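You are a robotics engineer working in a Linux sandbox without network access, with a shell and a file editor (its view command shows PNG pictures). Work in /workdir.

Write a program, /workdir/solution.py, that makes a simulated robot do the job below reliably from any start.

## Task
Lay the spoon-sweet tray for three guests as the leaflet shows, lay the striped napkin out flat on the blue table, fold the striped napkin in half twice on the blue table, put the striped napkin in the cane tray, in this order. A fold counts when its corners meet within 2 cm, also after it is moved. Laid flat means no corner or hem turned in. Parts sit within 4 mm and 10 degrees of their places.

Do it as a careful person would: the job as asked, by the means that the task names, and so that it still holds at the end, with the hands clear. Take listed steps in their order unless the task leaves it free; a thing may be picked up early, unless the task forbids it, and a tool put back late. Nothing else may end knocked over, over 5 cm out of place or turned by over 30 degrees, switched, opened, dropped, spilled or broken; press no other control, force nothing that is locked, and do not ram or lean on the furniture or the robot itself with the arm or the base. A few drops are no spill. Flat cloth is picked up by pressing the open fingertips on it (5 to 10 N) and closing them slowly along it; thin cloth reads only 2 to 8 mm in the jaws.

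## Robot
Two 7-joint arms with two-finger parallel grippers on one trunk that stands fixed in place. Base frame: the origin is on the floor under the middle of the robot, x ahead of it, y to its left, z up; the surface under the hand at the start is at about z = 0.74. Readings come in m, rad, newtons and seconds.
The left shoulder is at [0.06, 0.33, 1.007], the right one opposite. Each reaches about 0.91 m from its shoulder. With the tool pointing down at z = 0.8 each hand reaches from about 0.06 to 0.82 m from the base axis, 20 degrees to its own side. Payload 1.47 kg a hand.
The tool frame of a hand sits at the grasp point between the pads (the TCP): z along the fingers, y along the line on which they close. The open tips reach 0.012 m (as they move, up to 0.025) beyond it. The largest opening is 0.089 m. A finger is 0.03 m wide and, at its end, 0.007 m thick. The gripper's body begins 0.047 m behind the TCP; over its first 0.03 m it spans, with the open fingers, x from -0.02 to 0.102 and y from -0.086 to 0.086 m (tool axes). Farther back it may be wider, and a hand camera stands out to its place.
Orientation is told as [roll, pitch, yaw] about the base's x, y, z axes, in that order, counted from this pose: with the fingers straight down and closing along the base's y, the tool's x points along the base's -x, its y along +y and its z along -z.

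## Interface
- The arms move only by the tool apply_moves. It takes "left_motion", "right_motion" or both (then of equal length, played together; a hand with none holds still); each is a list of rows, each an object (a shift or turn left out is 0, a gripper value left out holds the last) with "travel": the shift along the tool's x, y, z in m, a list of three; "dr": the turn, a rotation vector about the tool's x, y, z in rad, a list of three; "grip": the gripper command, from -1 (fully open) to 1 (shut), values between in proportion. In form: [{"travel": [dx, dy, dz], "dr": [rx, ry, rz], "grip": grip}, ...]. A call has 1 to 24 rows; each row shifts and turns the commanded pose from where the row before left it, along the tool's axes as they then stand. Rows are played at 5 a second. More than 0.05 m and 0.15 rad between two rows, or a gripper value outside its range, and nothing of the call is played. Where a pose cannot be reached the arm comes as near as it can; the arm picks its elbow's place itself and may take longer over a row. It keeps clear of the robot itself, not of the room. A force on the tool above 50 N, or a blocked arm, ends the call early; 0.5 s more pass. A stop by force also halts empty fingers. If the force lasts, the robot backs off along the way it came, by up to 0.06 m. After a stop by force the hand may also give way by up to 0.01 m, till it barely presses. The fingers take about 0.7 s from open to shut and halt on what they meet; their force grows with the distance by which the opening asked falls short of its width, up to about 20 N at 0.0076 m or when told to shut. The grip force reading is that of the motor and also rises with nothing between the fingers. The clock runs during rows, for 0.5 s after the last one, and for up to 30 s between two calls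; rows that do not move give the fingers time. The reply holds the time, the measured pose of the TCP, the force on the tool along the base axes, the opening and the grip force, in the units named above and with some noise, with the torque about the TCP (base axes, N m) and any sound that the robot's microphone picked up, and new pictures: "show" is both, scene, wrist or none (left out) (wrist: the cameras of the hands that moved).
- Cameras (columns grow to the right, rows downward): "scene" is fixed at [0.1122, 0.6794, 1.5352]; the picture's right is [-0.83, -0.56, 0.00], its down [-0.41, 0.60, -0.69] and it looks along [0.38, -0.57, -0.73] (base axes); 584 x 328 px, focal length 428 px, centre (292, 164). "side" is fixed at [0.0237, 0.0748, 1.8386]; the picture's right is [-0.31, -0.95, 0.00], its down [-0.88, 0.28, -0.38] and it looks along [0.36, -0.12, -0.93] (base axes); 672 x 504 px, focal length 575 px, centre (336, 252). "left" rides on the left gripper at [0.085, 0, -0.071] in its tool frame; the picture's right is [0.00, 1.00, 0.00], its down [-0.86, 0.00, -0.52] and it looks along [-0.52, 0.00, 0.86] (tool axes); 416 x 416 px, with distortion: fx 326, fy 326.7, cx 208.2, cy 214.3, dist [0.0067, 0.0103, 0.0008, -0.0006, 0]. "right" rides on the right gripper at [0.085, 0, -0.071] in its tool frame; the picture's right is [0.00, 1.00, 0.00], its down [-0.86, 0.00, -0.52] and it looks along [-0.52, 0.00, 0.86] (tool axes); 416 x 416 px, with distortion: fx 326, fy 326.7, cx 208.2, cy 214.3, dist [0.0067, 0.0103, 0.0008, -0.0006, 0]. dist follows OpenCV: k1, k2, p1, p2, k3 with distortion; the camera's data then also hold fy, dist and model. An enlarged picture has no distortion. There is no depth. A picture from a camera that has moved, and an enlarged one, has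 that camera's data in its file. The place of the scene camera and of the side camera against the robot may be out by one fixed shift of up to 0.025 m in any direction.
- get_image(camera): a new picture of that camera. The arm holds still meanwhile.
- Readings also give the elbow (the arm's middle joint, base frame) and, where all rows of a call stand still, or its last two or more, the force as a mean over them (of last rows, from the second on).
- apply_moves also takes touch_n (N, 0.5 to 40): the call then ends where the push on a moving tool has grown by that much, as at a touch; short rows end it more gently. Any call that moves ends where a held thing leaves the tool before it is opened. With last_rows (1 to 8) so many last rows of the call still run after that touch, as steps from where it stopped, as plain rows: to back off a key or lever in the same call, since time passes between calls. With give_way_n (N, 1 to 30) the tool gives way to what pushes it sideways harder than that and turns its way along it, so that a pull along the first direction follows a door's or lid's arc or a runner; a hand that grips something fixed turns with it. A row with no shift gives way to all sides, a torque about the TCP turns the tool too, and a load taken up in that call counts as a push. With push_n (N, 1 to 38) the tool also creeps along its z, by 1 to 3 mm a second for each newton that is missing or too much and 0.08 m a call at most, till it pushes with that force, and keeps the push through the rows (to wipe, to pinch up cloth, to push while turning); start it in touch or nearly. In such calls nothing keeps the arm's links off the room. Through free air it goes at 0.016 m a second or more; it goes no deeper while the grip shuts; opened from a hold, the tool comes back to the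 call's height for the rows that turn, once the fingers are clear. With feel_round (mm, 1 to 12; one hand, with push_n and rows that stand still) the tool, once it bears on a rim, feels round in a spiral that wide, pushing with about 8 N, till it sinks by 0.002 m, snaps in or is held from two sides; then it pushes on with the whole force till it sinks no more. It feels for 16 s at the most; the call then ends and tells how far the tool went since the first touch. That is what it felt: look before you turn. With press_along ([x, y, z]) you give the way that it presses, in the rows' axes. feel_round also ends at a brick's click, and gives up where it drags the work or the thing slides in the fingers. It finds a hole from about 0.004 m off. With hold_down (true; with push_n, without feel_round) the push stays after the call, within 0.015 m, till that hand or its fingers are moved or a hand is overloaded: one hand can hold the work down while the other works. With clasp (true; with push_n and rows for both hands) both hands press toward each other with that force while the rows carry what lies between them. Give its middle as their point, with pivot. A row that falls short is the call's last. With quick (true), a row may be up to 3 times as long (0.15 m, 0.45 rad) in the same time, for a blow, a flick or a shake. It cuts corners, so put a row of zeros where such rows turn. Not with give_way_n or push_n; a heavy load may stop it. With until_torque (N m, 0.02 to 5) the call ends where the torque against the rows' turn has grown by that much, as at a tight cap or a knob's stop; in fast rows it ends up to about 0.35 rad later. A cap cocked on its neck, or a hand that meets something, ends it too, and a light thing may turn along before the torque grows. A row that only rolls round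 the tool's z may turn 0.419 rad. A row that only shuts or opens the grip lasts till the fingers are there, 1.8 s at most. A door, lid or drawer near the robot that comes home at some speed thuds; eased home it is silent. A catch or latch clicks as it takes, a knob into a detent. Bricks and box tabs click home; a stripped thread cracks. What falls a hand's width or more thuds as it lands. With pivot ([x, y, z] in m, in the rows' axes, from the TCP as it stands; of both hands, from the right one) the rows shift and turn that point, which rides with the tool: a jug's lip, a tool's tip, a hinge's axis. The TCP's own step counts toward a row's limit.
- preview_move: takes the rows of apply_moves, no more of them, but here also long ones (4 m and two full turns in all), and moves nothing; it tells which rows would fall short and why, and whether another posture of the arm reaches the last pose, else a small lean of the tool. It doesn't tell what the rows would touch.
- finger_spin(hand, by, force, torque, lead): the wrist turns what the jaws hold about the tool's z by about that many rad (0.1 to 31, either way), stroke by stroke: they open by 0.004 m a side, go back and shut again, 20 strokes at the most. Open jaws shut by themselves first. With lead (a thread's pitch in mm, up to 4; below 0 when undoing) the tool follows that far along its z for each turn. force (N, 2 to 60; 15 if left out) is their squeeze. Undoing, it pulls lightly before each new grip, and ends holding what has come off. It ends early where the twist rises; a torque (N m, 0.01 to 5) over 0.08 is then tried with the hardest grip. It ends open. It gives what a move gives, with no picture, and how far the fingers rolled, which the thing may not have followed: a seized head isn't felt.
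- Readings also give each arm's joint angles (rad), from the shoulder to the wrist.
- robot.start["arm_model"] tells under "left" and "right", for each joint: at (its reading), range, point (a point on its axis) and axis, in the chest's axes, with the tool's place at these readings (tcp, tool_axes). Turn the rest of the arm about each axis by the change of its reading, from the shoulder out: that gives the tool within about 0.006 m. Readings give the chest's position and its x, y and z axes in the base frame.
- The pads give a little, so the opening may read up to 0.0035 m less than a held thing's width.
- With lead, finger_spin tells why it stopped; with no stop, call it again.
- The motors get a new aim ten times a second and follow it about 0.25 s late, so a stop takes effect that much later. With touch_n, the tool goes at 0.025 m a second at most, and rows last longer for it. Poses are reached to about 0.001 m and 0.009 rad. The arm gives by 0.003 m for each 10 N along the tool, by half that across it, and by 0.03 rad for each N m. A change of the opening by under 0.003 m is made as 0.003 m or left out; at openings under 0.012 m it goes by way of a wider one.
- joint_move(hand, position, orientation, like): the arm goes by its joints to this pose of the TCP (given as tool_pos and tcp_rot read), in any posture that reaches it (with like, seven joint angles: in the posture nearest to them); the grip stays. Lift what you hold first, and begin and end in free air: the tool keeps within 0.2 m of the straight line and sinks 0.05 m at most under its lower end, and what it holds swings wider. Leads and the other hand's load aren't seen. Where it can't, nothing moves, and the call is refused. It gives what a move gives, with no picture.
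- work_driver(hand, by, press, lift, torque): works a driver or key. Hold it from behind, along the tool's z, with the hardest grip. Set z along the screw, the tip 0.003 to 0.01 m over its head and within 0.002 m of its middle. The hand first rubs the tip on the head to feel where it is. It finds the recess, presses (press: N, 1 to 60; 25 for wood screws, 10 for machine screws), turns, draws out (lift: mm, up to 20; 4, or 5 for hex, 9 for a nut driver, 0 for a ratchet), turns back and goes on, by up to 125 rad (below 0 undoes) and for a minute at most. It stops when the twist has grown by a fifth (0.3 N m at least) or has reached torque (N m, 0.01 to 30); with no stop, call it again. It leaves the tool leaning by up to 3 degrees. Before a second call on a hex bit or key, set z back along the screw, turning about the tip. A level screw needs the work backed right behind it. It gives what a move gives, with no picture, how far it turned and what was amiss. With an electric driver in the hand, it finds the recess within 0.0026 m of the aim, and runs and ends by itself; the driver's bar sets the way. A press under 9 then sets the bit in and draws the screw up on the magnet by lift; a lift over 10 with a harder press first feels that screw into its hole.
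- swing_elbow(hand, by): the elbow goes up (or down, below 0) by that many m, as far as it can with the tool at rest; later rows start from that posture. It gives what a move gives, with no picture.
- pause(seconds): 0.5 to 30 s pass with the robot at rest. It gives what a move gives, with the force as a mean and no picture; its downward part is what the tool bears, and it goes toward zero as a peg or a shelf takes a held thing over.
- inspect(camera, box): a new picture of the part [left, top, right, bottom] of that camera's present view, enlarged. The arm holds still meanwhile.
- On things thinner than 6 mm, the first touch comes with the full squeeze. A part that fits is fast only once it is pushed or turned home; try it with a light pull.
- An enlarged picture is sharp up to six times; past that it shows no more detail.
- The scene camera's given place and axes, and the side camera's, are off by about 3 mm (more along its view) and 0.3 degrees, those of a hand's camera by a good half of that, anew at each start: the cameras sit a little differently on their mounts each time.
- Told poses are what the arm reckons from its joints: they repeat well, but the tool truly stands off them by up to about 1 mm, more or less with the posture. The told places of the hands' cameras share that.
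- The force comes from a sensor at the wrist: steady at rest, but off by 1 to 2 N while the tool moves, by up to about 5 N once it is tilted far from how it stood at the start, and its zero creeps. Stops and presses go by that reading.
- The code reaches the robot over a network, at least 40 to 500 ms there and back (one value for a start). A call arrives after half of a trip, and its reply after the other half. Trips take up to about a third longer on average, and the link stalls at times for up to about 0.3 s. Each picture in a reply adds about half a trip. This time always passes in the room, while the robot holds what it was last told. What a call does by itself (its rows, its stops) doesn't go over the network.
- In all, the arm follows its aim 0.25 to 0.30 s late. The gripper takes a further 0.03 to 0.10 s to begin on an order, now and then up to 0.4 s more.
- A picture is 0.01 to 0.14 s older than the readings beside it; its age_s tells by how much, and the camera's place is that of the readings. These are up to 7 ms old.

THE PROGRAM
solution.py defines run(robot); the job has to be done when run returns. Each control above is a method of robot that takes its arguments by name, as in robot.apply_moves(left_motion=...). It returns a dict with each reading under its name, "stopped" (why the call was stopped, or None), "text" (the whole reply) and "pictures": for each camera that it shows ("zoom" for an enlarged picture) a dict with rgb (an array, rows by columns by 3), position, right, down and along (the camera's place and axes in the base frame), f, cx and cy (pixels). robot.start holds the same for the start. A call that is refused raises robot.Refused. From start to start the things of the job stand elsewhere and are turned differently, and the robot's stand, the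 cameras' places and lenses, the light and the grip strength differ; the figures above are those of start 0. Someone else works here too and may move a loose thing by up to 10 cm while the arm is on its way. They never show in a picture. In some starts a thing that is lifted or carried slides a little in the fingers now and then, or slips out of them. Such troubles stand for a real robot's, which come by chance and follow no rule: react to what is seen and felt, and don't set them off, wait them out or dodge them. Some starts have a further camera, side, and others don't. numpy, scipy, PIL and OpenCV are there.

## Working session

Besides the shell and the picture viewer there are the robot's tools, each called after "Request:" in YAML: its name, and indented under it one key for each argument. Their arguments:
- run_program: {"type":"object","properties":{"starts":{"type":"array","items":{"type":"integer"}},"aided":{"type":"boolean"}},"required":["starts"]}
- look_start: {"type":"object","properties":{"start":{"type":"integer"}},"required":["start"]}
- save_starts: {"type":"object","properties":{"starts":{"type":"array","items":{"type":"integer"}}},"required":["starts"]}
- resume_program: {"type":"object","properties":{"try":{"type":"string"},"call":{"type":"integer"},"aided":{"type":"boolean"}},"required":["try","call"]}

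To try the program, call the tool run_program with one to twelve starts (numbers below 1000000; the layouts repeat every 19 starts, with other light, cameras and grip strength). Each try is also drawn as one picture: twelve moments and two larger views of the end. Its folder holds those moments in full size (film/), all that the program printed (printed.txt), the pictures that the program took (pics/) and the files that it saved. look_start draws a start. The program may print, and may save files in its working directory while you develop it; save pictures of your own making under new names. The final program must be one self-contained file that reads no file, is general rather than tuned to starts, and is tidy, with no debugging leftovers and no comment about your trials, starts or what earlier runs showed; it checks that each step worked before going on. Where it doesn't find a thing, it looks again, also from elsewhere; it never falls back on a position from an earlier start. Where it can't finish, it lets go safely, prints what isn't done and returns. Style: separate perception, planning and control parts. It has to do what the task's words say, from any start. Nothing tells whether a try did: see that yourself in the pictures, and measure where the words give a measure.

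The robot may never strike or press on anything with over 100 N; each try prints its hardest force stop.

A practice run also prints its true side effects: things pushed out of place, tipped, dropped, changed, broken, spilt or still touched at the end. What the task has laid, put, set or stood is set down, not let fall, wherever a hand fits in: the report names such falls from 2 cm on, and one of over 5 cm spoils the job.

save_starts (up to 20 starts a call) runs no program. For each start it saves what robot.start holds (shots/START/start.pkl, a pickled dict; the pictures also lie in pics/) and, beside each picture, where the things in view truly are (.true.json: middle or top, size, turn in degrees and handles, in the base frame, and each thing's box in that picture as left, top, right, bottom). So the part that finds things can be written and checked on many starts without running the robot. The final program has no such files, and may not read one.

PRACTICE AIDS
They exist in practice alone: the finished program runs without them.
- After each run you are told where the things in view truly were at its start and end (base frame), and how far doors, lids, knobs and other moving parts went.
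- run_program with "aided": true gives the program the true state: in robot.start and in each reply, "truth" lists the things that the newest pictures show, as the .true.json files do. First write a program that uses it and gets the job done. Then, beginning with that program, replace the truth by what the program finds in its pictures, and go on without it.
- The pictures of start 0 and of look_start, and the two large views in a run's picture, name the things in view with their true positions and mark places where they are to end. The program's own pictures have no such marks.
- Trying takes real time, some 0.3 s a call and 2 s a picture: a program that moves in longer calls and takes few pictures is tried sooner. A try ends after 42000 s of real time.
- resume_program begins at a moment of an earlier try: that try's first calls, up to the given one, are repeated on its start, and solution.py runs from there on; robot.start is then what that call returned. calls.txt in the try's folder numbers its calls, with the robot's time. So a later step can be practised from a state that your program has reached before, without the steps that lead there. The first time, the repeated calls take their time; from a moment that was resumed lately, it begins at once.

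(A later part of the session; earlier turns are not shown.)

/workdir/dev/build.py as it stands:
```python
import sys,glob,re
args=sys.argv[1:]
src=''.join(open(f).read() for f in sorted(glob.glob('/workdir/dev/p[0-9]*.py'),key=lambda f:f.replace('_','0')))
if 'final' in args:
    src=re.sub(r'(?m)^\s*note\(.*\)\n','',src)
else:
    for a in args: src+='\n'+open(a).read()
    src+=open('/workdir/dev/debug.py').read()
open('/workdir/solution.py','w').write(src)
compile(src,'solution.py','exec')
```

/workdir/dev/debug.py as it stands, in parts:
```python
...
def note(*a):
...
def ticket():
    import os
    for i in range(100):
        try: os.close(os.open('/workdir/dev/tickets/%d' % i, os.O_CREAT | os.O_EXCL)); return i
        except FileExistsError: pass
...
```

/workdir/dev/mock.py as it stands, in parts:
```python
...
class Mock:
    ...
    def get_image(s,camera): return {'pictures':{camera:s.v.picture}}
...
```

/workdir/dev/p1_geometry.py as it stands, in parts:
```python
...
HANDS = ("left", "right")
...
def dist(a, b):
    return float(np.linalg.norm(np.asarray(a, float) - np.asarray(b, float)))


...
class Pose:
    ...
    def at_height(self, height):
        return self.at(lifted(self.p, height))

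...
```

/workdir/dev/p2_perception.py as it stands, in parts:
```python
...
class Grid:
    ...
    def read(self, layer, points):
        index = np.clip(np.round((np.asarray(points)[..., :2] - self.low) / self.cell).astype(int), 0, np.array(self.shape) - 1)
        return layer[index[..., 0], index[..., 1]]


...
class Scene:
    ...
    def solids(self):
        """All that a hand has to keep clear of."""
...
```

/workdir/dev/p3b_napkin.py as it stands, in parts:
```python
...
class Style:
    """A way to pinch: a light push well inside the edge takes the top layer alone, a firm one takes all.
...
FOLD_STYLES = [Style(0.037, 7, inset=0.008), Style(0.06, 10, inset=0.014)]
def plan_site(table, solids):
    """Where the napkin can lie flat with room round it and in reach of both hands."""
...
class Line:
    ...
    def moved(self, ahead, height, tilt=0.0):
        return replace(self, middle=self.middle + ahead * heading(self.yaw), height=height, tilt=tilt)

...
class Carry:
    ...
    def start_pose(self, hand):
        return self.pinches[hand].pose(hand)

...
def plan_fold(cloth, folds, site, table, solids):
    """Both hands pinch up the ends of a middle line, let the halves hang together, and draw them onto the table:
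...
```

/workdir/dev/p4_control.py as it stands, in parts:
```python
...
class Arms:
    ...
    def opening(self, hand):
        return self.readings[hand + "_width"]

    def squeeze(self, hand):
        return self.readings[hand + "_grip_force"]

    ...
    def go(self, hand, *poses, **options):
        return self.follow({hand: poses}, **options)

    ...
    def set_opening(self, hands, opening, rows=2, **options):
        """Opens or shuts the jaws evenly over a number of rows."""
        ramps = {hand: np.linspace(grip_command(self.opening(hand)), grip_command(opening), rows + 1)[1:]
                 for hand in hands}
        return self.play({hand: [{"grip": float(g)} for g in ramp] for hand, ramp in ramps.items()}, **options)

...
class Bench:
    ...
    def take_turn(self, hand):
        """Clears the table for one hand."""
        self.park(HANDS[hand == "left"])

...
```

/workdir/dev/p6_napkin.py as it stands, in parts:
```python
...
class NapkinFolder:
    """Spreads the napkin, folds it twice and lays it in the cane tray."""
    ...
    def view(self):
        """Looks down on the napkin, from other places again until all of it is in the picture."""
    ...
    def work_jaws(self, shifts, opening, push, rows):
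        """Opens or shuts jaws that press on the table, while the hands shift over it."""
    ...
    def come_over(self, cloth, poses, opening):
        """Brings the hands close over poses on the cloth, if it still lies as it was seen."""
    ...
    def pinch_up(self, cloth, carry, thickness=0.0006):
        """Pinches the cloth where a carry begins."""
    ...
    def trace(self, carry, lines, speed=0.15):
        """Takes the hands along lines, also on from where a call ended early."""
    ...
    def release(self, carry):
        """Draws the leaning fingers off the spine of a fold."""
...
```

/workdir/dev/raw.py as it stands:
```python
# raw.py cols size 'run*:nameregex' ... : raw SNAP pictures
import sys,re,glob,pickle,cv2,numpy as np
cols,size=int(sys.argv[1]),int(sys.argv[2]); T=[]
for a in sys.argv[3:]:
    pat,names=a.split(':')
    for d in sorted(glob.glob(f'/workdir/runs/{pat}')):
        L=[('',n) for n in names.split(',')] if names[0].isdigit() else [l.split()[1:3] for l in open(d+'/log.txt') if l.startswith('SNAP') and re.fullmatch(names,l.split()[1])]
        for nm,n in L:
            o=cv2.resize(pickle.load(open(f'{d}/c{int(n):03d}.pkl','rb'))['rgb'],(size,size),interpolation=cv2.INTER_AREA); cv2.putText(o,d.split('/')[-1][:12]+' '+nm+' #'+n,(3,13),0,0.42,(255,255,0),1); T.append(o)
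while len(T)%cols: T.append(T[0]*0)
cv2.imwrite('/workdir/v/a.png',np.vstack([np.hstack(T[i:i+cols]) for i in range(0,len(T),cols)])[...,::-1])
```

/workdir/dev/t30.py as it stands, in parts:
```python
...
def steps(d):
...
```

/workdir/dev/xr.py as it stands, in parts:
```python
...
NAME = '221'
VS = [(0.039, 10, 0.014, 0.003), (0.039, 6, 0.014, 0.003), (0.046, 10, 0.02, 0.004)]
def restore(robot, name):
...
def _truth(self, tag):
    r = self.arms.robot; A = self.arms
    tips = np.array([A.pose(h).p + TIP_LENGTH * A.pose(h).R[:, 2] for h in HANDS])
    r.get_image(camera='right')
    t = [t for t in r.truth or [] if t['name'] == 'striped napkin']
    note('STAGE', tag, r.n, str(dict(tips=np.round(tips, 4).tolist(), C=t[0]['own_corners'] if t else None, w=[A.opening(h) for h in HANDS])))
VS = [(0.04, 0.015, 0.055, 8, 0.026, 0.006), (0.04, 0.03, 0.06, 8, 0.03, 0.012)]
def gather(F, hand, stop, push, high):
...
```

```bash
cd /workdir; cat dev/xh.py; grep -n "def turn_over" -A32 dev/old/v35/p6_napkin.py; grep -n "def plan_turning" -B1 -A26 dev/old/v35/p3b_napkin.py; grep -n "def flatten" -A25 dev/old/v35/p6_napkin.py; cat dev/mock.py dev/ed.py
```

```text
import random
DEEPEST_FLAWS = (0.0115, 0.016, 0.016)
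def _truth(self, tag, zoom=False):
    r = self.arms.robot; A = self.arms
    tips = np.array([A.pose(h).p + TIP_LENGTH * A.pose(h).R[:, 2] for h in HANDS])
    r.get_image(camera='right')
    t = [t for t in r.truth or [] if t['name'] == 'striped napkin']
    note('STAGE', tag, r.n, str(dict(tips=np.round(tips, 4).tolist(), C=t[0]['own_corners'] if t else None, w=[A.opening(h) for h in HANDS])))
    if zoom and r.start0:
        p = r.start0; d = tips.mean(0) - [0, 0, 0.06] - p['position']; u = p['cx'] + p['f'] * (d @ p['right']) / (d @ p['along']); v = p['cy'] + p['f'] * (d @ p['down']) / (d @ p['along'])
        try: r.inspect(camera='scene', box=[int(max(u - 55, 0)), int(max(v - 55, 0)), int(min(u + 55, 584)), int(min(v + 55, 328))]); note('SNAP hang', r.n)
        except Exception as e: note(e)
def _margin(self, carry, lines):
    P = carry.poses(lines); S = self.scene.solids()
    sw = {h: [a.mix(b, t) for a, b in zip(P[h], P[h][1:]) for t in (0.25, 0.5, 0.75, 1)] for h in HANDS}
    return min(*(reach_margin(h, p) for h in HANDS for p in P[h]), *(clearance(sw[h], hand_points(0.0), S).min() - 0.003 for h in HANDS),
               *(arms_apart(dict(zip(HANDS, q))) - 0.003 for q in zip(*P.values())), *(2 - abs(arm_posture(h, a)[2] - arm_posture(h, b)[2]) for h in HANDS for a, b in zip(P[h], P[h][1:])))
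def _edge(self, carry, L):
    T = self.scene.table; yaw = wrap(T.yaw, np.pi / 2); best = None
    if abs(wrap(carry.down[-1].yaw)) > 1.8: return None
    for back, y in itertools.product((0.05, 0.035, 0.02), (-0.1, -0.05, -0.15, 0.0, -0.2)):
        xs = np.arange(0.1, 0.5, 0.002); x = xs[np.argmax(T.gap(patch(xs, y)) < 0)]
        e = Line(np.array([x, y]), carry.down[-1].yaw + wrap(yaw - carry.down[-1].yaw), carry.down[-1].span)
        down = [e.moved(-back, L + 0.02), e.moved(-back, 0.06), e.moved(0.02, 0.04), e.moved(L + 0.005, 0.035, -0.35), e.moved(L + 0.04, 0.02, -0.35), e.moved(L + 0.04, 0.008, -0.35)]
        G = Thing(Kind('n', (0.08, e.span / 2 + 0.01), 0, 0), e.moved(0.08, 0).middle, e.yaw).corners()
        m = min(_margin(self, carry, [carry.down[0]] + down), *(s.gap(G).min() - 0.005 for s in self.scene.solids()))
        if m > 0.003: return down
def _fold(self, cloth, folds):
    style = Style(random.choice((0.036, 0.04, 0.044)), random.choice((12, 18)) if folds else 7)
    OPT.update(dip=0.035 if folds else random.choice((0.008, 0.03)))
    carry = plan_fold(cloth, style, self.site, self.scene.table, self.scene.solids())
    if not carry:
        self.spread(cloth); raise Setback("it lies out of reach")
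    note('FOLD', carry.up[0], carry.down[-1], carry.margin, OPT['dip'])
    self.pinch_up(cloth, carry)
    _truth(self, 'P')
    if not folds:
        self.trace(carry, carry.up, 0.12); _truth(self, 'H'); self.trace(carry, carry.down, 0.12); _truth(self, 'L%d' % (1000 * OPT['dip']))
        return self.release(carry)
    L, last = carry.down[0].height - 0.014, carry.down[-1]; way = -np.sign(last.tilt)
    V = {'long': carry.down, 'std': drape(last, way, L, 0.02)}
    edge = _edge(self, carry, L)
    if edge: V['edge'] = edge
    names = random.sample(list(V), len(V))[:2]
    self.trace(carry, carry.up[:1], 0.12)
    for k, name in enumerate(names):
        down = V[name]
        self.trace(carry, ([replace(V[names[0]][-1], height=L + 0.014, tilt=0.0)] if k else [replace(carry.up[0], height=L + 0.014)]) + down[:1], 0.12); _truth(self, 'H', zoom=k == 0)
        self.trace(carry, down[1:], 0.12); _truth(self, name)
    carry.down = down
    self.release(carry)
NapkinFolder.fold = _fold
def run(robot):
    random.seed(ticket()); OPT.update(rounds=18, again=True)
    B = Bench(robot); B.survey()
    try: TrayLayer(B).lay()
    except Trouble as t: note('TROUBLE', t)
    note('TRAY DONE', robot.n); robot.tag = 'cloth'
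    try: NapkinFolder(B).tidy_away()
    except Trouble as t: note('TROUBLE', t)
    for hand in HANDS: B.park(hand)
204:    def turn_over(self, cloth, carry):
205-        """Lays the napkin with its free hem upside down, for the next spreading to take it by that hem."""
206-        note('FLIP', carry.down[-1], carry.margin)
207-        self.pinch_up(cloth, carry)
208-        self.trace(carry, carry.up + carry.down)
209-        self.undo_pinches(carry)
210-        self.scene.napkin, self.last_held, self.wiped, self.last_share = self.site.xy, [carry.down[2].end(hand) for hand in HANDS], [], 0.4
211-
212-    def spread(self, cloth):
213-        """Lays the napkin out by two of its tips, or else by one. Where that brings no gain, the pinch is varied."""
214-        first, self.wiped = self.last_share is None, []
215-        self.stalls = 0 if first or cloth.share > min(self.last_share + 0.06, 0.85) else self.stalls + 1
216-        self.last_share = cloth.share
217-        style = OTHER_STYLES[(self.stalls - 1) % len(OTHER_STYLES)] if self.stalls else PLAIN
218-        carry = None if first or self.stalls % 4 == 3 else self.choose_spreading(cloth, style)
219-        if carry:
220-            self.pinch_up(cloth, carry)
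221-            self.last_held = [carry.down[-1].end(hand) for hand in HANDS]
222-            self.trace(carry, carry.up, 0.18)
223-            span = self.stretch(carry)
224-            self.trace(carry, [replace(line, span=span) for line in carry.down])
225-        else:
226-            tip = max(cloth.tips(), key=lambda tip: min(tip.turn, 1.0) + 2 * tip.likeness * (not first) - 8 * dist(tip.xy, (0.2, 0.0)))
227-            carry = plan_tug(cloth, tip, style, 0.3 if self.stalls > 1 or cloth.share < 0.3 else 0.0, self.site, self.scene.solids())
228-            note('TUG', tip, carry.down[0], carry.margin)
229-            self.pinch_up(cloth, carry)
230-            self.last_held = []
231-            self.trace(carry, carry.up + carry.down, 0.15)
232-        self.undo_pinches(carry)
233-        self.scene.napkin = self.site.xy
234-
235-    def choose_spreading(self, cloth, style):
236-        """The carry by the likeliest hem that both hands reach, rather not the one that was held last."""
269-
270:def plan_turning(cloth, hems, site, table, solids):
271-    """Both hands let the napkin hang by one of these hems, lay its lower part down on its face,
272-    and the rest back over that."""
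273-    carries = []
274-    for hem, shift in itertools.product(hems, patch((0.0, -0.04, 0.04), (0.02, -0.01))):
275-        pinches, first, way, hanging = hem_pinches(cloth, replace(hem, span=hem.span - 0.008), PLAIN)
276-        if abs(wrap(first.yaw - site.yaw)) < 2.2:
277-            middle, upper = Line(site.outward(shift), first.yaw + wrap(site.yaw - first.yaw), first.span), hanging - 0.17
278-            turning = middle.moved(-way * 0.115, upper + 0.004)
279-            down = touching_down(turning.moved(-way * upper, 0), -way, hanging, 0.04) + [
280-                turning, middle.moved(-way * 0.03, 0.03), middle.moved(0, 0.018), middle.moved(0, 0.008)]
281-            carries.append(plan_carry(pinches, first, hoist(first, down[0]), down, solids))
282-            if carries[-1].margin > 0.006:
283-                break
284-    return max(carries, key=lambda carry: carry.margin, default=None)
285-
286-
287-def fold_pinches(line, style):
288-    return {hand: Pinch(line.end(hand), heading(line.yaw), style) for hand in HANDS}
289-
290-
291-def middle_lines(cloth):
292-    """The lines that the napkin can be folded along, each both ways round, with the length of the halves."""
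293-    corners = cloth.frame()
294-    middles = (corners + np.roll(corners, -1, 0)) / 2
295-    lines = [(Line.between(middles[k], middles[k - 2]), dist(middles[k - 1], middles[k - 3]) / 2) for k in range(4)]
296-    return [(replace(line, span=line.span - (0.016 if line.span > 0.75 * NAPKIN_SIDE else 0.008)), length)
177:    def flatten(self, cloth):
178-        """Wipes a flaw out of a napkin that is nearly flat, turns it over where that did not help, and spreads any other."""
179-        flaw = cloth.flaw()
180-        if cloth.share > 0.94 and DEEPEST_FLAWS[0] <= flaw.depth < 0.028:
181-            wipe = plan_wipe(flaw, self.scene.solids())
182-            if wipe.margin > 0 and all(dist(flaw.xy, spot) > 0.04 for spot in self.wiped):
183-                return self.wipe(cloth, flaw, wipe)
184-            hems = [hem for hem in hems_of(cloth) if dist(hem.middle, flaw.xy) > 0.24]
185-            turning = plan_turning(cloth, hems, self.site, self.scene.table, self.scene.solids())
186-            if turning and turning.margin > -0.002:
187-                return self.turn_over(cloth, turning)
188-        self.spread(cloth)
189-
190-    def wipe(self, cloth, flaw, wipe):
191-        arms, hand = self.arms, wipe.hand
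192-        note('WIPE', hand, flaw, wipe.margin)
193-        self.bench.take_turn(hand)
194-        self.come_over(cloth, {hand: wipe.poses[0]}, WIPE_OPENINGS[0])
195-        self.touch_down(hand)
196-        rows = [dict(row_between(a, b), grip=grip_command(opening))
197-                for a, b, opening in zip(wipe.poses, wipe.poses[1:], WIPE_OPENINGS[1:])]
198-        arms.play({hand: [STILL] * 4 + rows}, push_n=OPT['wipe'])
199-        note('TORQUE', np.dot(arms.readings[hand + '_ft_torque'], np.append(turn2(np.pi / 2) @ flaw.outward, 0)), arms.pose(hand).lean @ flaw.outward, wipe.poses[-1].lean @ flaw.outward)
200-        self.rise([hand])
201-        note('TORQUE0', np.dot(arms.readings[hand + '_ft_torque'], np.append(turn2(np.pi / 2) @ flaw.outward, 0)))
202-        self.wiped.append(flaw.xy)
# kinematic stand-in, only to catch exceptions
import sys; sys.path.insert(0,'/workdir/dev')
from t5 import *
import lib
class Mock:
    class Refused(Exception): pass
    def __init__(s,v):
        s.start=dict(v.picture['readings']); s.r=dict(s.start); s.v=v; s.n=0; s.floor=0.026; s.held=0.002; s.calls=[]
    def put(s,h,p,R):
        s.r[h+'_tool_pos']=list(p); s.r[h+'_tcp_rot']=list(Rotation.from_matrix(R@TOOL_DOWN).as_euler('xyz'))
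        P=Pose.from_axes(p,R,0); j=list(s.r[h+'_joint angles']); j[6]=(arm_posture(h,P)[2]-np.pi)*SIDE[h]; j[2]=0; s.r[h+'_joint angles']=j
    def apply_moves(s,touch_n=None,**kw):
        s.n+=1; s.r=dict(s.r,stopped=None,text=''); L=set()
        for h in HANDS:
            rows=kw.get(h+'_motion')
            if rows is None: continue
            assert 1<=len(rows)<=24; L.add(len(rows))
            p=np.array(s.r[h+'_tool_pos']); R=Rotation.from_euler('xyz',s.r[h+'_tcp_rot']).as_matrix()@TOOL_DOWN
            for r in rows:
                t=np.array(r.get('travel',[0,0,0])); d=np.array(r.get('dr',[0,0,0.])); assert np.linalg.norm(t)<=0.05 and np.linalg.norm(d)<=0.15 and abs(r.get('grip',0))<=1 and len(t)==3,r
                p=p+R@t; R=R@rotation(d)
                if 'grip' in r: s.r[h+'_width']=max((1-r['grip'])/2*MAX_OPENING,s.held); s.r[h+'_grip_force']=20*(r['grip']>0.95)
                if touch_n and p[2]-TABLE_Z<s.floor: p[2]=TABLE_Z+s.floor; s.r['stopped']='as was asked'; break
            s.put(h,p,R); s.calls.append((h,Pose.from_axes(p,R,0),reach_margin(h,Pose.from_axes(p,R,0))))
        assert len(L)==1
        return s.r
    def get_image(s,camera): return {'pictures':{camera:s.v.picture}}
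    def pause(s,**k): return s.r
    swing_elbow=joint_move=pause
def setup(d,n):
    for l in open(d+'/log.txt'):
        if l.startswith('SITE'): x=[float(a) for a in re.findall(r'-?\d+\.\d*',l)]; site=Thing(NAPKIN,np.array(x[:2]),x[2])
    v=load(f'{d}/c{n:03d}.pkl'); t=[t for t in v.truth if t['name']=='striped napkin'][0]
    S=scene_of(d); S.loose=[]; S.seated=[(k,p) for k in (JAR,GLASS,DISH) for p in POCKETS[k.name]]; S.forks_in_block=[]; S.forks_in_rack=list(SLOTS)
    O=[q for q in S.solids() if q is not S.basket]; pv=plan_pivot(site,O); S.basket.xy=S.basket.xy+plan_shift(S.basket,site,pv,S.table,O)
    B=Bench(Mock(v)); B.scene=S; F=NapkinFolder(B); F.site=site; F.pivot=pv; F.spine=0.0; c=Cloth([v],Grid.around(t['centre'][:2],0.28,0.001),S); F.view=lambda:c
    return F,c
if __name__=='__main__':
    d='/workdir/runs/031_start160'
    F,c=setup(d,486); F.flatten(c)
    F,c=setup(d,347); F.flatten(c); F.flatten(c)
    for i in range(5): F.flatten(c)
    F.turn(c,3.0)
    F,c=setup(d,401); F.fold(c,0)
    F,c=setup(d,416); F.arms.robot.held=0.003; F.fold(c,1); print(F.arms.robot.n)
    F.find_basket=lambda: F.bench.look('right'); F.arms.robot.held=0.01; F.scene.refresh=lambda *a,**k: True
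    try: F.stow(setup(d,431)[1])
    except Setback as e: print(e)
    F.fetch(Thing(NAPKIN,F.scene.basket.xy))
def sub(f,a,b,n=1):
    f='/workdir/dev/'+f; s=open(f).read(); assert s.count(a)>=1,(f,a); open(f,'w').write(s.replace(a,b) if n==0 else s.replace(a,b,n))
def cut(f,a,b,new):
    f='/workdir/dev/'+f; s=open(f).read(); i=s.index(a); j=s.index(b,i) if b else len(s); open(f,'w').write(s[:i]+new+s[j:])
P1,P2,P2B,P3,P3B,P4,P5,P6,P9=['/workdir/dev/'+f for f in 'p1_geometry.py p2_perception.py p2b_napkin.py p3_planning.py p3b_napkin.py p4_control.py p5_tray.py p6_napkin.py p9_run.py'.split()]
def rep(f,a,b):
    s=open(f).read(); assert s.count(a)==1,(f,a,s.count(a)); open(f,'w').write(s.replace(a,b))
def between(f,a,b,new):
    s=open(f).read(); i=s.index(a); j=s.index(b,i) if b else len(s); open(f,'w').write(s[:i]+new+s[j:])
```

```bash
cd /workdir; python3 dev/cl.py '036*' | grep -o "| #[0-9]* [0-9d]* [A-Z0-9/.]* | #[0-9]* [0-9d]* FLIP[^|]*|[^|]*|[^|]*|[^|]*|[^|]*|" ; python3 dev/cl.py '033*' | grep -o "| #[0-9]* [0-9d]* FLIP[^|]*|[^|]*|[^|]*|[^|]*|[^|]*|" | head -20; cat dev/t10.py; python3 dev/t10.py 5 300 '036_start221:383,401,418' '036_start225:381,401,421,440' 2>&1 | tail -3
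```

```text
| #375 103d11 WIPE10/2.6 | #383 103d11 FLIP 1.9/1.9 | #401 91d7 1.9/1.9 | #418 104d12 WIPE10/2.6 | #436 105d5 WIPE5/2.6 | #444 104d4 WIPE5/1 |
| #519 102d28 WIPE5/1.7 | #527 102d28 FLIP 3.6/2.4 | #548 83 2.0/4.0 | #568 101d25 WIPE10/2.6 | #586 102d24 WIPE5/1.7 | #594 101d25 WIPE5/1 |
| #626 103d15 WIPE5/2.6 | #634 102d16 FLIP 2.0/2.0 | #653 89d14 8.4/2.4 | #673 103d16 WIPE10/1 | #690 102d16 WIPE10/1.7 | #698 102d17 WIPE10/1.7 |
| #507 103d13 WIPE10/2.6 | #515 104d12 FLIP 2.4/2.0 | #536 94d10 4.4/2.8 | #556 101d11 0.0/2.0 xmissit | #573 100d11 2.0/2.0 | #590 104d10 WIPE5/2.6 |
| #373 103d15 WIPE5/2.6 | #381 102d14 FLIP 2.4/2.8 | #401 93d10 1.6/2.4 | #421 104d9 WIPE10/2.6 | #440 104d8 FOLD() 37/7:2.0/2.0 | #455 54e21[143,283]d4 FOLD() 4/12:4.0/4.8 |
| #546 101d9 WIPE10/2.6 | #554 101d9 FLIP 2.0/2.0 | #571 92d9 2.0/2.0 | #589 104d11 WIPE5/2.6 | #606 104d6 WIPE5/2.6 | #614 104d6 WIPE5/1 |
| #397 102d9 FLIP 1.9/1.9 | #413 66 1.9/3.1 | #431 67 L1.9/1.9 | #449 76 1.9/1.9 | #466 101d8 2.4/1.9 |
# top views of given pictures: t10.py cols size run:n,n ...
import sys; sys.path.insert(0,'/workdir/dev')
from t5 import *
cols,size=int(sys.argv[1]),int(sys.argv[2]); T=[]
for a in sys.argv[3:]:
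    pat,ns=a.split(':'); d=glob.glob(f'/workdir/runs/{pat}')[0]
    for n in ns.split(','):
        v=load(f'{d}/c{int(n):03d}.pkl'); t=[t for t in v.truth if t['name']=='striped napkin'][0]; C=np.array(t['own_corners'])
        W=0.18 if t["lies_open"]>0.36 else 0.115; g=Grid.around(t["centre"][:2],W,2*W/size)
        o=cv2.remap(v.picture['rgb'],v.project(lifted(g.xy,0.001)).astype(np.float32),None,cv2.INTER_CUBIC)[size-1::-1,size-1::-1].copy()
        for i,p in enumerate(C):
            q=size-1-(p[:2]-g.low)/g.cell; q=(int(round(q[1])),int(round(q[0]))); cv2.circle(o,q,2,(0,255,0),1); cv2.putText(o,'%d:%d'%(i,round((p[2]-.74)*1000)),(q[0]+4-34*(i>1),q[1]-3+15*(i%2)),0,0.36,(0,0,255),1)
        cv2.putText(o,'%s#%s T%.2f'%(d[-3:],n,t['lies_open']),(3,13),0,0.4,(255,255,255),1); T.append(o)
montage(T,cols)
```

View /workdir/v/a.png

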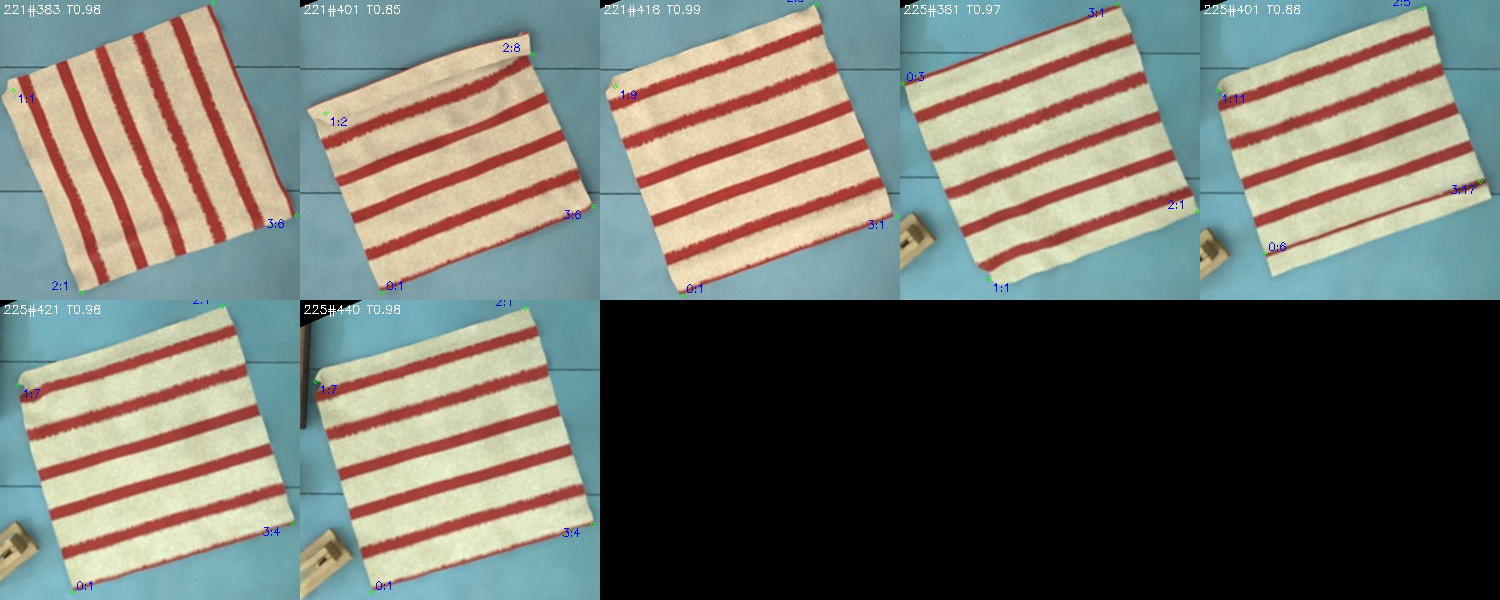

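```bash
cd /workdir; mkdir -p dev/old/v36; cp dev/p*.py dev/xr.py dev/old/v36/; python3 - <<'E'
s=open('dev/xr.py').read()
i=s.index("VS = [(0.04, 0.015")
s=s[:i]+'''VS = [(0.044, 8, (0.0, 0.5, 1.0), 0.002), (0.044, 25, (1.0,), 0.002), (0.05, 10, (0.0, 0.33, 0.66, 1.0), 0.002)]
def run(robot):
    V = ticket(); robot.tag = 'cloth'
    B = restore(robot, NAME); F = NapkinFolder(B); S = B.scene; A = B.arms
    F.site = plan_site(S.table, [s for s in S.solids() if s is not S.basket]); note('TRAY DONE')
    cloth = F.view(); w, push, steps, inset = VS[V]; note('VARIANT', VS[V])
    FOLD_STYLES[1] = style = Style(w, push, inset=inset + 0.003)
    carry = plan_fold(cloth, 1, F.site, S.table, S.solids())
    C = np.array([t for t in robot.truth if t['name'] == 'striped napkin'][0]['own_corners'])[:, :2].mean(0)
    oh, sp = sorted(HANDS, key=lambda h: dist(carry.pinches[h].xy, C))
    note('FOLD', carry.up[0], carry.down[-1], carry.margin); note('PINCH', 'l r', carry.margin, style)
    end, far = carry.start_pose(oh), carry.start_pose(sp)
    B.take_turn(oh)
    for t in steps:
        pose = end.moved((far.xy - end.xy) * (1 - t) * 0.92)
        if t == 1: break
        if t == steps[0]: F.come_over(None, {oh: pose}, w)
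        else: A.go(oh, A.pose(oh).moved(up=0.012), pose.at_height(0.037), speed=0.1)
        F.work_jaws({oh: np.zeros(2)}, 0.0, push, round(w / 0.005)); note('STEP', t, A.opening(oh), A.squeeze(oh)); _truth(F, 'P' if t == steps[0] else 'S')
        A.go(oh, A.pose(oh).moved(up=0.0007 * push + 0.002), speed=0.03); A.set_opening([oh], w, rows=3)
    if len(steps) > 1:
        A.go(oh, A.pose(oh).moved(up=0.03), end.at_height(0.06), speed=0.1); robot.get_image(camera=oh); note('SNAP', 'T', robot.n)
    F.pinch_up(None, carry); _truth(F, 'S' if len(steps) > 1 else 'P'); note('SQ', A.squeeze('left'), A.squeeze('right'))
    F.trace(carry, [replace(carry.up[0], height=0.015)], 0.05); _truth(F, 'U'); robot.get_image(camera=oh); note('SNAP', 'U', robot.n)
    F.trace(carry, carry.up, 0.12); _truth(F, 'H')
    F.trace(carry, carry.down, 0.12); _truth(F, 'std')
    F.release(carry); F.view()
'''
open('dev/xr.py','w').write(s)
E
rm -f dev/tickets/*; python3 dev/build.py dev/xr.py
```

```text
(no output)
```

Request:
resume_program:
  try: "036_start221"
  call: 163
  aided: true

```text
start 221: the program ran to its end; ended at 470 s after 41 calls; force stops 0; side effects: none; picture: runs/050_start221/film.png
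truly, at the start (base frame, m): serving tray middle [0.576, 0.188, 0.761], turned -91.0 degrees; guest glass middle [0.485, 0.5, 0.778], turned 63.0 degrees; sweet dish middle [0.655, 0.618, 0.756], turned 164.0 degrees; sweet fork middle [0.331, 0.151, 0.8], turned -97.0 degrees; guest glass middle [0.347, 0.513, 0.778], turned -124.0 degrees; sweet dish middle [0.445, 0.378, 0.756], turned -93.0 degrees; sweet fork middle [0.328, 0.127, 0.8], turned -97.0 degrees; guest glass middle [0.449, 0.246, 0.778], turned 61.0 degrees; sweet dish middle [0.355, 0.366, 0.756], turned 163.0 degrees; sweet fork middle [0.33, 0.103, 0.8], turned -97.0 degrees; fig sweet jar middle [0.441, 0.144, 0.774], turned -108.0 degrees; striped napkin middle [0.508, -0.041, 0.756], its own corners [[0.399, 0.0, 0.741], [0.44, -0.036, 0.741], [0.592, -0.049, 0.741], [0.527, 0.047, 0.769]], 33% lying open; blue table top [0.655, 0.1, 0.74], turned 90.0 degrees; cane tray top [0.416, -0.315, 0.745], turned 100.0 degrees; fork block middle [0.331, 0.127, 0.757], turned -97.0 degrees; cane tray middle [0.416, -0.315, 0.751], turned -80.0 degrees
truly, at the end (base frame, m): serving tray middle [0.576, 0.188, 0.761], turned -91.0 degrees; guest glass middle [0.485, 0.5, 0.778], turned 63.0 degrees; sweet dish middle [0.655, 0.618, 0.756], turned 164.0 degrees; sweet fork middle [0.331, 0.151, 0.8], turned -97.0 degrees; guest glass middle [0.347, 0.513, 0.778], turned -124.0 degrees; sweet dish middle [0.445, 0.378, 0.756], turned -93.0 degrees; sweet fork middle [0.328, 0.127, 0.8], turned -97.0 degrees; guest glass middle [0.449, 0.246, 0.778], turned 61.0 degrees; sweet dish middle [0.355, 0.366, 0.756], turned 163.0 degrees; sweet fork middle [0.33, 0.103, 0.8], turned -97.0 degrees;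 fig sweet jar middle [0.441, 0.144, 0.774], turned -108.0 degrees; striped napkin middle [0.476, -0.104, 0.744], its own corners [[0.418, -0.177, 0.742], [0.427, -0.169, 0.741], [0.413, -0.162, 0.741], [0.405, -0.165, 0.744]], 27% lying open; blue table top [0.655, 0.1, 0.74], turned 90.0 degrees; cane tray top [0.43, -0.493, 0.745], turned 100.0 degrees; fork block middle [0.331, 0.127, 0.757], turned -97.0 degrees
```

Request:
resume_program:
  try: "036_start221"
  call: 163
  aided: true

```text
start 221: the program ran to its end; ended at 448 s after 26 calls; force stops 0; side effects: none; picture: runs/051_start221/film.png
truly, at the start (base frame, m): serving tray middle [0.576, 0.188, 0.761], turned -91.0 degrees; guest glass middle [0.485, 0.5, 0.778], turned 63.0 degrees; sweet dish middle [0.655, 0.618, 0.756], turned 164.0 degrees; sweet fork middle [0.331, 0.151, 0.8], turned -97.0 degrees; guest glass middle [0.347, 0.513, 0.778], turned -124.0 degrees; sweet dish middle [0.445, 0.378, 0.756], turned -93.0 degrees; sweet fork middle [0.328, 0.127, 0.8], turned -97.0 degrees; guest glass middle [0.449, 0.246, 0.778], turned 61.0 degrees; sweet dish middle [0.355, 0.366, 0.756], turned 163.0 degrees; sweet fork middle [0.33, 0.103, 0.8], turned -97.0 degrees; fig sweet jar middle [0.441, 0.144, 0.774], turned -108.0 degrees; striped napkin middle [0.508, -0.041, 0.756], its own corners [[0.399, 0.0, 0.741], [0.44, -0.036, 0.741], [0.592, -0.049, 0.741], [0.527, 0.047, 0.769]], 33% lying open; blue table top [0.655, 0.1, 0.74], turned 90.0 degrees; cane tray top [0.416, -0.315, 0.745], turned 100.0 degrees; fork block middle [0.331, 0.127, 0.757], turned -97.0 degrees; cane tray middle [0.416, -0.315, 0.751], turned -80.0 degrees
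truly, at the end (base frame, m): serving tray middle [0.576, 0.188, 0.761], turned -91.0 degrees; guest glass middle [0.485, 0.5, 0.778], turned 63.0 degrees; sweet dish middle [0.655, 0.618, 0.756], turned 164.0 degrees; sweet fork middle [0.331, 0.151, 0.8], turned -97.0 degrees; guest glass middle [0.347, 0.513, 0.778], turned -124.0 degrees; sweet dish middle [0.445, 0.378, 0.756], turned -93.0 degrees; sweet fork middle [0.328, 0.127, 0.8], turned -97.0 degrees; guest glass middle [0.449, 0.246, 0.778], turned 61.0 degrees; sweet dish middle [0.355, 0.366, 0.756], turned 163.0 degrees; sweet fork middle [0.33, 0.103, 0.8], turned -97.0 degrees; fig sweet jar middle [0.441, 0.144, 0.774], turned -108.0 degrees; striped napkin middle [0.446, -0.1, 0.748], its own corners [[0.394, -0.182, 0.742], [0.407, -0.172, 0.741], [0.368, -0.115, 0.74], [0.366, -0.14, 0.741]], 28% lying open; blue table top [0.655, 0.1, 0.74], turned 90.0 degrees; cane tray top [0.43, -0.493, 0.745], turned 100.0 degrees; fork block middle [0.331, 0.127, 0.757], turned -97.0 degrees
```

```bash
cd /workdir; python3 dev/t28.py '05[01]*' 2; grep -h "^STEP\|^SQ\|^PINCH\|^VARI\|SNAP view\|Trace\|Error" runs/05[01]*/log.txt | cut -c1-150; python3 dev/raw.py 3 416 '05[01]*:T|U'
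```

```text
221 ('0.044', '8') l r
    0 s702 -458 -157    | -453 -155    | -494  111    | -494  112    |
    P      -442 -150 166| -438 -147 169| -481  110 166| -482  111 168| 
    S      -433 -115 166| -424 -120 169| -453   98 161| -452  111 164| E233
221 ('0.044', '8') l2.6 r4.5
    S       -69  -93  -3|  -59 -102   0|  -61   94  -4|  -56  107  -1| E210
    U       -65  -96   6|  -55 -104   9|  -61   90   3|  -56  103   7| E206
    H       -69   -3  93|  -54   -3 108|  -62   24  90|  -52   27 101| E36
  std       -64  -95   8|  -50 -107   7|  -57  -86   8|  -48  -99   8| E22
    R E23 #41
221 ('0.044', '25') l r
221 ('0.044', '25') l6.1 r6.4
    0 s119  -66 -141    |  -60 -139    |  -69  130    |  -69  131    |
    P       -75 -118  -2|  -71 -115   0|  -68  117  -4|  -69  121  -1| 
    U       -74 -119  -3|  -71 -118   1|  -65  119  -2|  -64  124  -0| E243
    H       -68  -13 122|  -20   19 139|  -62   25 116|   -6   27 138| E76
  std       -65 -123   8|  -19 -145   9|  -57 -109   9|    5 -140  10| E72
    R E72 #26
SNAP view 3 share 0.52 box [141 278] d 5 T 0.51 [270, 2, 270, 7, 271, 269] z [4 4 2 1]
VARIANT (0.044, 8, (0.0, 0.5, 1.0), 0.002)
PINCH l r 0.0159 Style(opening=0.044, push=8, cover=1.0, inset=0.005, turn=0.0)
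STEP 0.0 0.0029 17.4
STEP 0.5 0.0026 27.8
PINCH l2.6 r4.5 0.0159 Style(opening=0.044, push=8, cover=1.0, inset=0.005, turn=0.0)
SQ 27.9 2.6
SNAP view 41 share 0.28 box [145 152] d 12 T 0.27 [12, 16, 9, 18, 16, 23] z [2 1 1 4]
SNAP view 3 share 0.52 box [141 278] d 5 T 0.51 [270, 2, 270, 7, 271, 269] z [4 4 2 1]
VARIANT (0.044, 25, (1.0,), 0.002)
PINCH l r 0.016 Style(opening=0.044, push=25, cover=1.0, inset=0.005, turn=0.0)
PINCH l6.1 r6.4 0.016 Style(opening=0.044, push=25, cover=1.0, inset=0.005, turn=0.0)
SQ 4.5 3.7
SNAP view 26 share 0.29 box [155 166] d 14 T 0.28 [16, 69, 25, 50, 72, 52] z [2 1 0 1]
```

View /workdir/v/a.png

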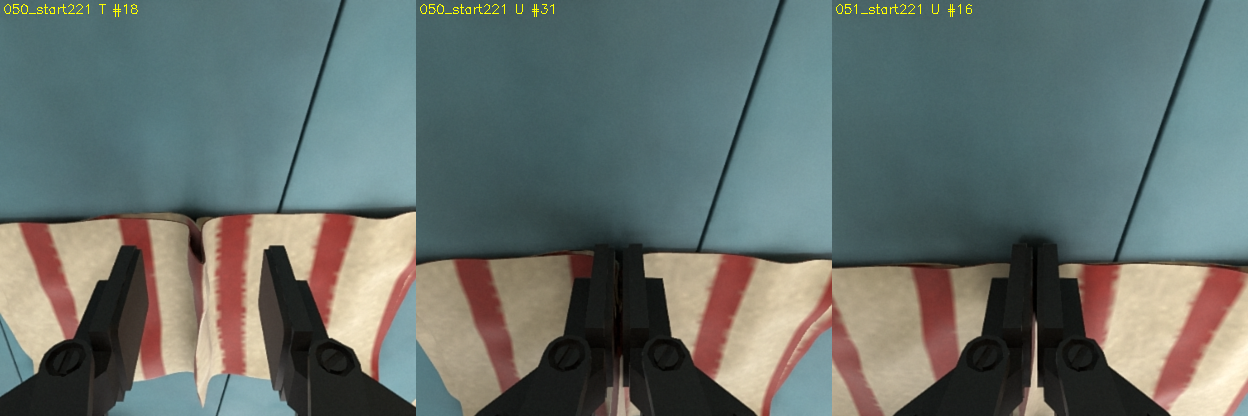

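```bash
cd /workdir; grep -v "pic " runs/050_start221/log.txt | cut -c1-200 | sed -n 8,50p; grep "work_jaws\|set_opening" runs/051_start221/log.txt | cut -c1-220
```

```text
  #4 t396/8 travel<come_over R P(0.4492 -0.0550 h0.1298 y1.70 l-0.01,0.05) F[0.2,-0.6,0.0] w0.0442 g0
  #5 t397/9 come_over R P(0.4503 -0.0543 h0.0420 y1.70 l-0.01,0.06) F[0.2,-0.4,0.1] w0.0442 g0
  #6 t399/12 touch_down<work_jaws R P(0.4506 -0.0549 h0.0260 y1.70 l-0.01,0.06) F[0.3,-0.4,1.2] w0.0442 g0 touch
  #7 t403/28 work_jaws R P(0.4519 -0.0536 h0.0270 y1.70 l-0.00,0.06) F[0.3,-0.7,7.1] w0.0029 g17
STEP 0.0 0.0029 17.4
STAGE P 8 {'tips': [[0.2502, 0.6206, 1.0781], [0.4519, -0.052, 0.7421]], 'C': [[0.334, -0.182, 0.744], [0.595, -0.145, 0.744], [0.596, -0.145, 0.742], [0.336, -0.178, 0.741]], 'w': [0.04, 0.0029]}
  #9 t404/33  R P(0.4499 -0.0545 h0.0296 y1.70 l-0.00,0.07) F[0.1,-0.5,0.4] w0.0029 g18
  #10 t406/38 set_opening R P(0.4499 -0.0544 h0.0296 y1.70 l-0.00,0.07) F[0.2,-0.4,0.3] w0.0435 g0
  #11 t408/41  R P(0.4580 -0.1154 h0.0377 y1.70 l-0.01,0.06) F[-0.1,-0.5,0.3] w0.0435 g0
  #12 t409/44 touch_down<work_jaws R P(0.4587 -0.1152 h0.0260 y1.70 l-0.01,0.06) F[0.1,-0.4,0.8] w0.0435 g0 touch
  #13 t412/56 work_jaws R P(0.4600 -0.1143 h0.0269 y1.70 l-0.00,0.06) F[0.2,-0.8,6.7] w0.0026 g28
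STEP 0.5 0.0026 27.8
STAGE S 14 {'tips': [[0.2502, 0.6206, 1.0781], [0.4599, -0.1128, 0.7419]], 'C': [[0.364, -0.194, 0.744], [0.574, -0.155, 0.749], [0.586, -0.15, 0.746], [0.356, -0.187, 0.741]], 'w': [0.04, 0.0026]}
  #15 t414/63  R P(0.4582 -0.1152 h0.0299 y1.70 l-0.01,0.05) F[0.1,-0.3,0.1] w0.0026 g28
  #16 t415/69 set_opening R P(0.4584 -0.1152 h0.0300 y1.70 l-0.01,0.06) F[0.1,-0.6,0.1] w0.0445 g0
  #17 t417/70  R P(0.4653 -0.1750 h0.0603 y1.70 l-0.01,0.07) F[0.0,-0.5,0.1] w0.0445 g0
SNAP T 18
  #19 t419/72 travel<come_over<pinch_up R P(0.4657 -0.1737 h0.1298 y1.70 l-0.01,0.06) F[0.0,-0.5,-0.2] w0.0445 g0
  #20 t424/75 travel<come_over<pinch_up L P(0.4497 -0.0442 h0.1296 y4.84 l0.01,-0.06) F[0.2,0.5,0.8] w0.0442 g0
  #21 t425/76 come_over<pinch_up L P(0.4476 -0.0450 h0.0418 y4.84 l0.01,-0.06) F[-0.2,0.2,0.6] w0.0442 g0 R P(0.4658 -0.1738 h0.0416 y1.70 l-0.01,0.06) F[0.1,-0.5,0.2] w0.0445 g0
  #22 t427/79 touch_down<work_jaws<pinch_up L P(0.4487 -0.0449 h0.0252 y4.84 l0.01,-0.06) F[-0.2,0.3,1.3] w0.0442 g0 touch
  #23 t429/84 touch_down<work_jaws<pinch_up R P(0.4659 -0.1740 h0.0255 y1.70 l-0.01,0.06) F[-0.3,-0.8,1.0] w0.0445 g0 touch
  #24 t438/134 work_jaws<pinch_up L P(0.4498 -0.0469 h0.0261 y4.84 l0.01,-0.06) F[0.0,0.4,8.1] w0.0026 g28 R P(0.4676 -0.1729 h0.0267 y1.70 l0.00,0.06) F[-0.1,-0.8,7.5] w0.0045 g3
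  #25 t439/139 set_opening<pinch_up R P(0.4676 -0.1729 h0.0267 y1.70 l0.00,0.06) F[0.0,-0.5,7.6] w0.0045 g3
  #26 t440/144 set_opening<pinch_up R P(0.4676 -0.1729 h0.0267 y1.70 l0.00,0.06) F[0.0,-0.8,7.4] w0.0045 g3
  #27 t440/149 set_opening<pinch_up R P(0.4676 -0.1729 h0.0267 y1.70 l0.00,0.06) F[0.0,-0.9,7.6] w0.0045 g3
PINCH l2.6 r4.5 0.0159 Style(opening=0.044, push=8, cover=1.0, inset=0.005, turn=0.0)
STAGE S 28 {'tips': [[0.4502, -0.0484, 0.7411], [0.4676, -0.1714, 0.7417]], 'C': [[0.376, -0.191, 0.744], [0.561, -0.157, 0.745], [0.573, -0.15, 0.742], [0.366, -0.183, 0.741]], 'w': [0.0026, 0.0045]}
SQ 27.9 2.6
  #29 t442/157 trace L P(0.4475 -0.0431 h0.0354 y4.84 l0.01,-0.06) F[0.2,-1.5,0.5] w0.0026 g28 R P(0.4633 -0.1746 h0.0351 y1.70 l-0.01,0.06) F[-0.1,1.1,0.4] w0.0029 g28
STAGE U 30 {'tips': [[0.4476, -0.0447, 0.7504], [0.463, -0.1732, 0.7501]], 'C': [[0.368, -0.185, 0.744], [0.552, -0.159, 0.747], [0.564, -0.152, 0.743], [0.359, -0.176, 0.741]], 'w': [0.0026, 0.0029]}
SNAP U 31
  #32 t446/176 trace L P(0.3290 -0.0584 h0.1657 y4.84 l0.00,-0.06) F[0.1,0.1,0.8] w0.0026 g28 R P(0.3457 -0.1892 h0.1668 y1.70 l-0.01,0.06) F[0.1,-0.4,0.1] w0.0029 g28
STAGE H 33 {'tips': [[0.3291, -0.0598, 0.8807], [0.3454, -0.1878, 0.8818]], 'C': [[0.343, -0.193, 0.788], [0.369, -0.182, 0.791], [0.371, -0.172, 0.78], [0.341, -0.178, 0.773]], 'w': [0.0026, 0.0029]}
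  #34 t449/196 trace L P(0.5090 -0.0372 h0.0316 y4.84 l-0.48,-0.13) F[0.0,0.1,3.6] w0.0026 g28 R P(0.5259 -0.1634 h0.0308 y1.70 l-0.50,-0.00) F[0.4,-1.9,0.1] w0.0029 g28
STAGE std 35 {'tips': [[0.4974, -0.0402, 0.7497], [0.5139, -0.1634, 0.7489]], 'C': [[0.42, -0.178, 0.741], [0.428, -0.17, 0.741], [0.414, -0.163, 0.741], [0.406, -0.166, 0.742]], 'w': [0.0026, 0.0029]
  #36 t456/226 set_opening<release L P(0.5091 -0.0370 h0.0311 y4.84 l-0.48,-0.13) F[-0.2,0.4,0.7] w0.0154 g0 R P(0.5255 -0.1636 h0.0299 y1.70 l-0.50,-0.00) F[0.2,-2.4,-0.8] w0.0154 g0
  #37 t458/230 release L P(0.5329 -0.0308 h0.1350 y4.84 l-0.48,-0.13) F[-0.4,0.3,0.6] w0.0147 g0 R P(0.5496 -0.1637 h0.1343 y1.70 l-0.50,-0.00) F[0.2,-2.2,-0.7] w0.0154 g0
  #38 t459/231 set_opening<release L P(0.5328 -0.0310 h0.1348 y4.84 l-0.48,-0.13) F[-0.4,0.4,0.6] w0.0400 g0 R P(0.5496 -0.1636 h0.1344 y1.70 l-0.50,-0.00) F[0.2,-2.2,-0.8] w0.0400 g0
  #39 t464/234 travel<park<take_turn L P(0.2488 0.6187 h0.3626 y4.10 l-0.00,0.01) F[-0.1,0.0,0.3] w0.0400 g0
  #40 t470/237 travel<view R P(0.4470 -0.1134 h0.3618 y3.65 l0.29,0.17) F[0.1,-0.1,1.4] w0.0883 g0
SNAP view 41 share 0.28 box [145 152] d 12 T 0.27 [12, 16, 9, 18, 16, 23] z [2 1 1 4]
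  #7 t405/14 touch_down<work_jaws<pinch_up L P(0.4487 -0.0442 h0.0249 y4.84 l0.01,-0.06) F[0.0,0.0,1.4] w0.0442 g0 touch
  #8 t407/19 touch_down<work_jaws<pinch_up R P(0.4660 -0.1740 h0.0260 y1.70 l-0.01,0.06) F[0.2,-0.5,1.3] w0.0442 g0 touch
  #9 t415/53 work_jaws<pinch_up L P(0.4492 -0.0506 h0.0260 y4.84 l0.02,-0.07) F[-5.0,1.6,25.2] w0.0061 g5 R P(0.4695 -0.1714 h0.0267 y1.69 l0.00,0.06) F[-2.9,-1.5,23.9] w0.0064 g3
  #10 t416/57 set_opening<pinch_up L P(0.4492 -0.0506 h0.0260 y4.84 l0.02,-0.07) F[-4.8,1.5,25.3] w0.0061 g4 R P(0.4695 -0.1714 h0.0267 y1.69 l0.00,0.06) F[-3.6,-2.0,25.9] w0.0064 g4
  #11 t417/61 set_opening<pinch_up L P(0.4492 -0.0506 h0.0260 y4.84 l0.02,-0.07) F[-4.7,1.7,25.1] w0.0061 g4 R P(0.4696 -0.1714 h0.0267 y1.69 l0.00,0.06) F[-3.7,-2.2,26.0] w0.0064 g4
  #12 t418/64 set_opening<pinch_up L P(0.4492 -0.0506 h0.0260 y4.84 l0.02,-0.07) F[-4.8,1.7,25.4] w0.0061 g4 R P(0.4695 -0.1714 h0.0267 y1.69 l0.00,0.06) F[-2.6,-1.6,23.9] w0.0064 g4
  #21 t434/119 set_opening<release L P(0.5095 -0.0362 h0.0300 y4.85 l-0.49,-0.12) F[-0.4,0.5,0.6] w0.0141 g0 R P(0.5282 -0.1621 h0.0333 y1.70 l-0.50,0.00) F[0.1,-2.3,-0.8] w0.0147 g0
  #23 t437/122 set_opening<release L P(0.5321 -0.0305 h0.1335 y4.85 l-0.49,-0.12) F[-0.2,0.1,0.5] w0.0400 g0 R P(0.5499 -0.1627 h0.1341 y1.70 l-0.50,-0.00) F[0.1,-2.1,-1.0] w0.0400 g0
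```

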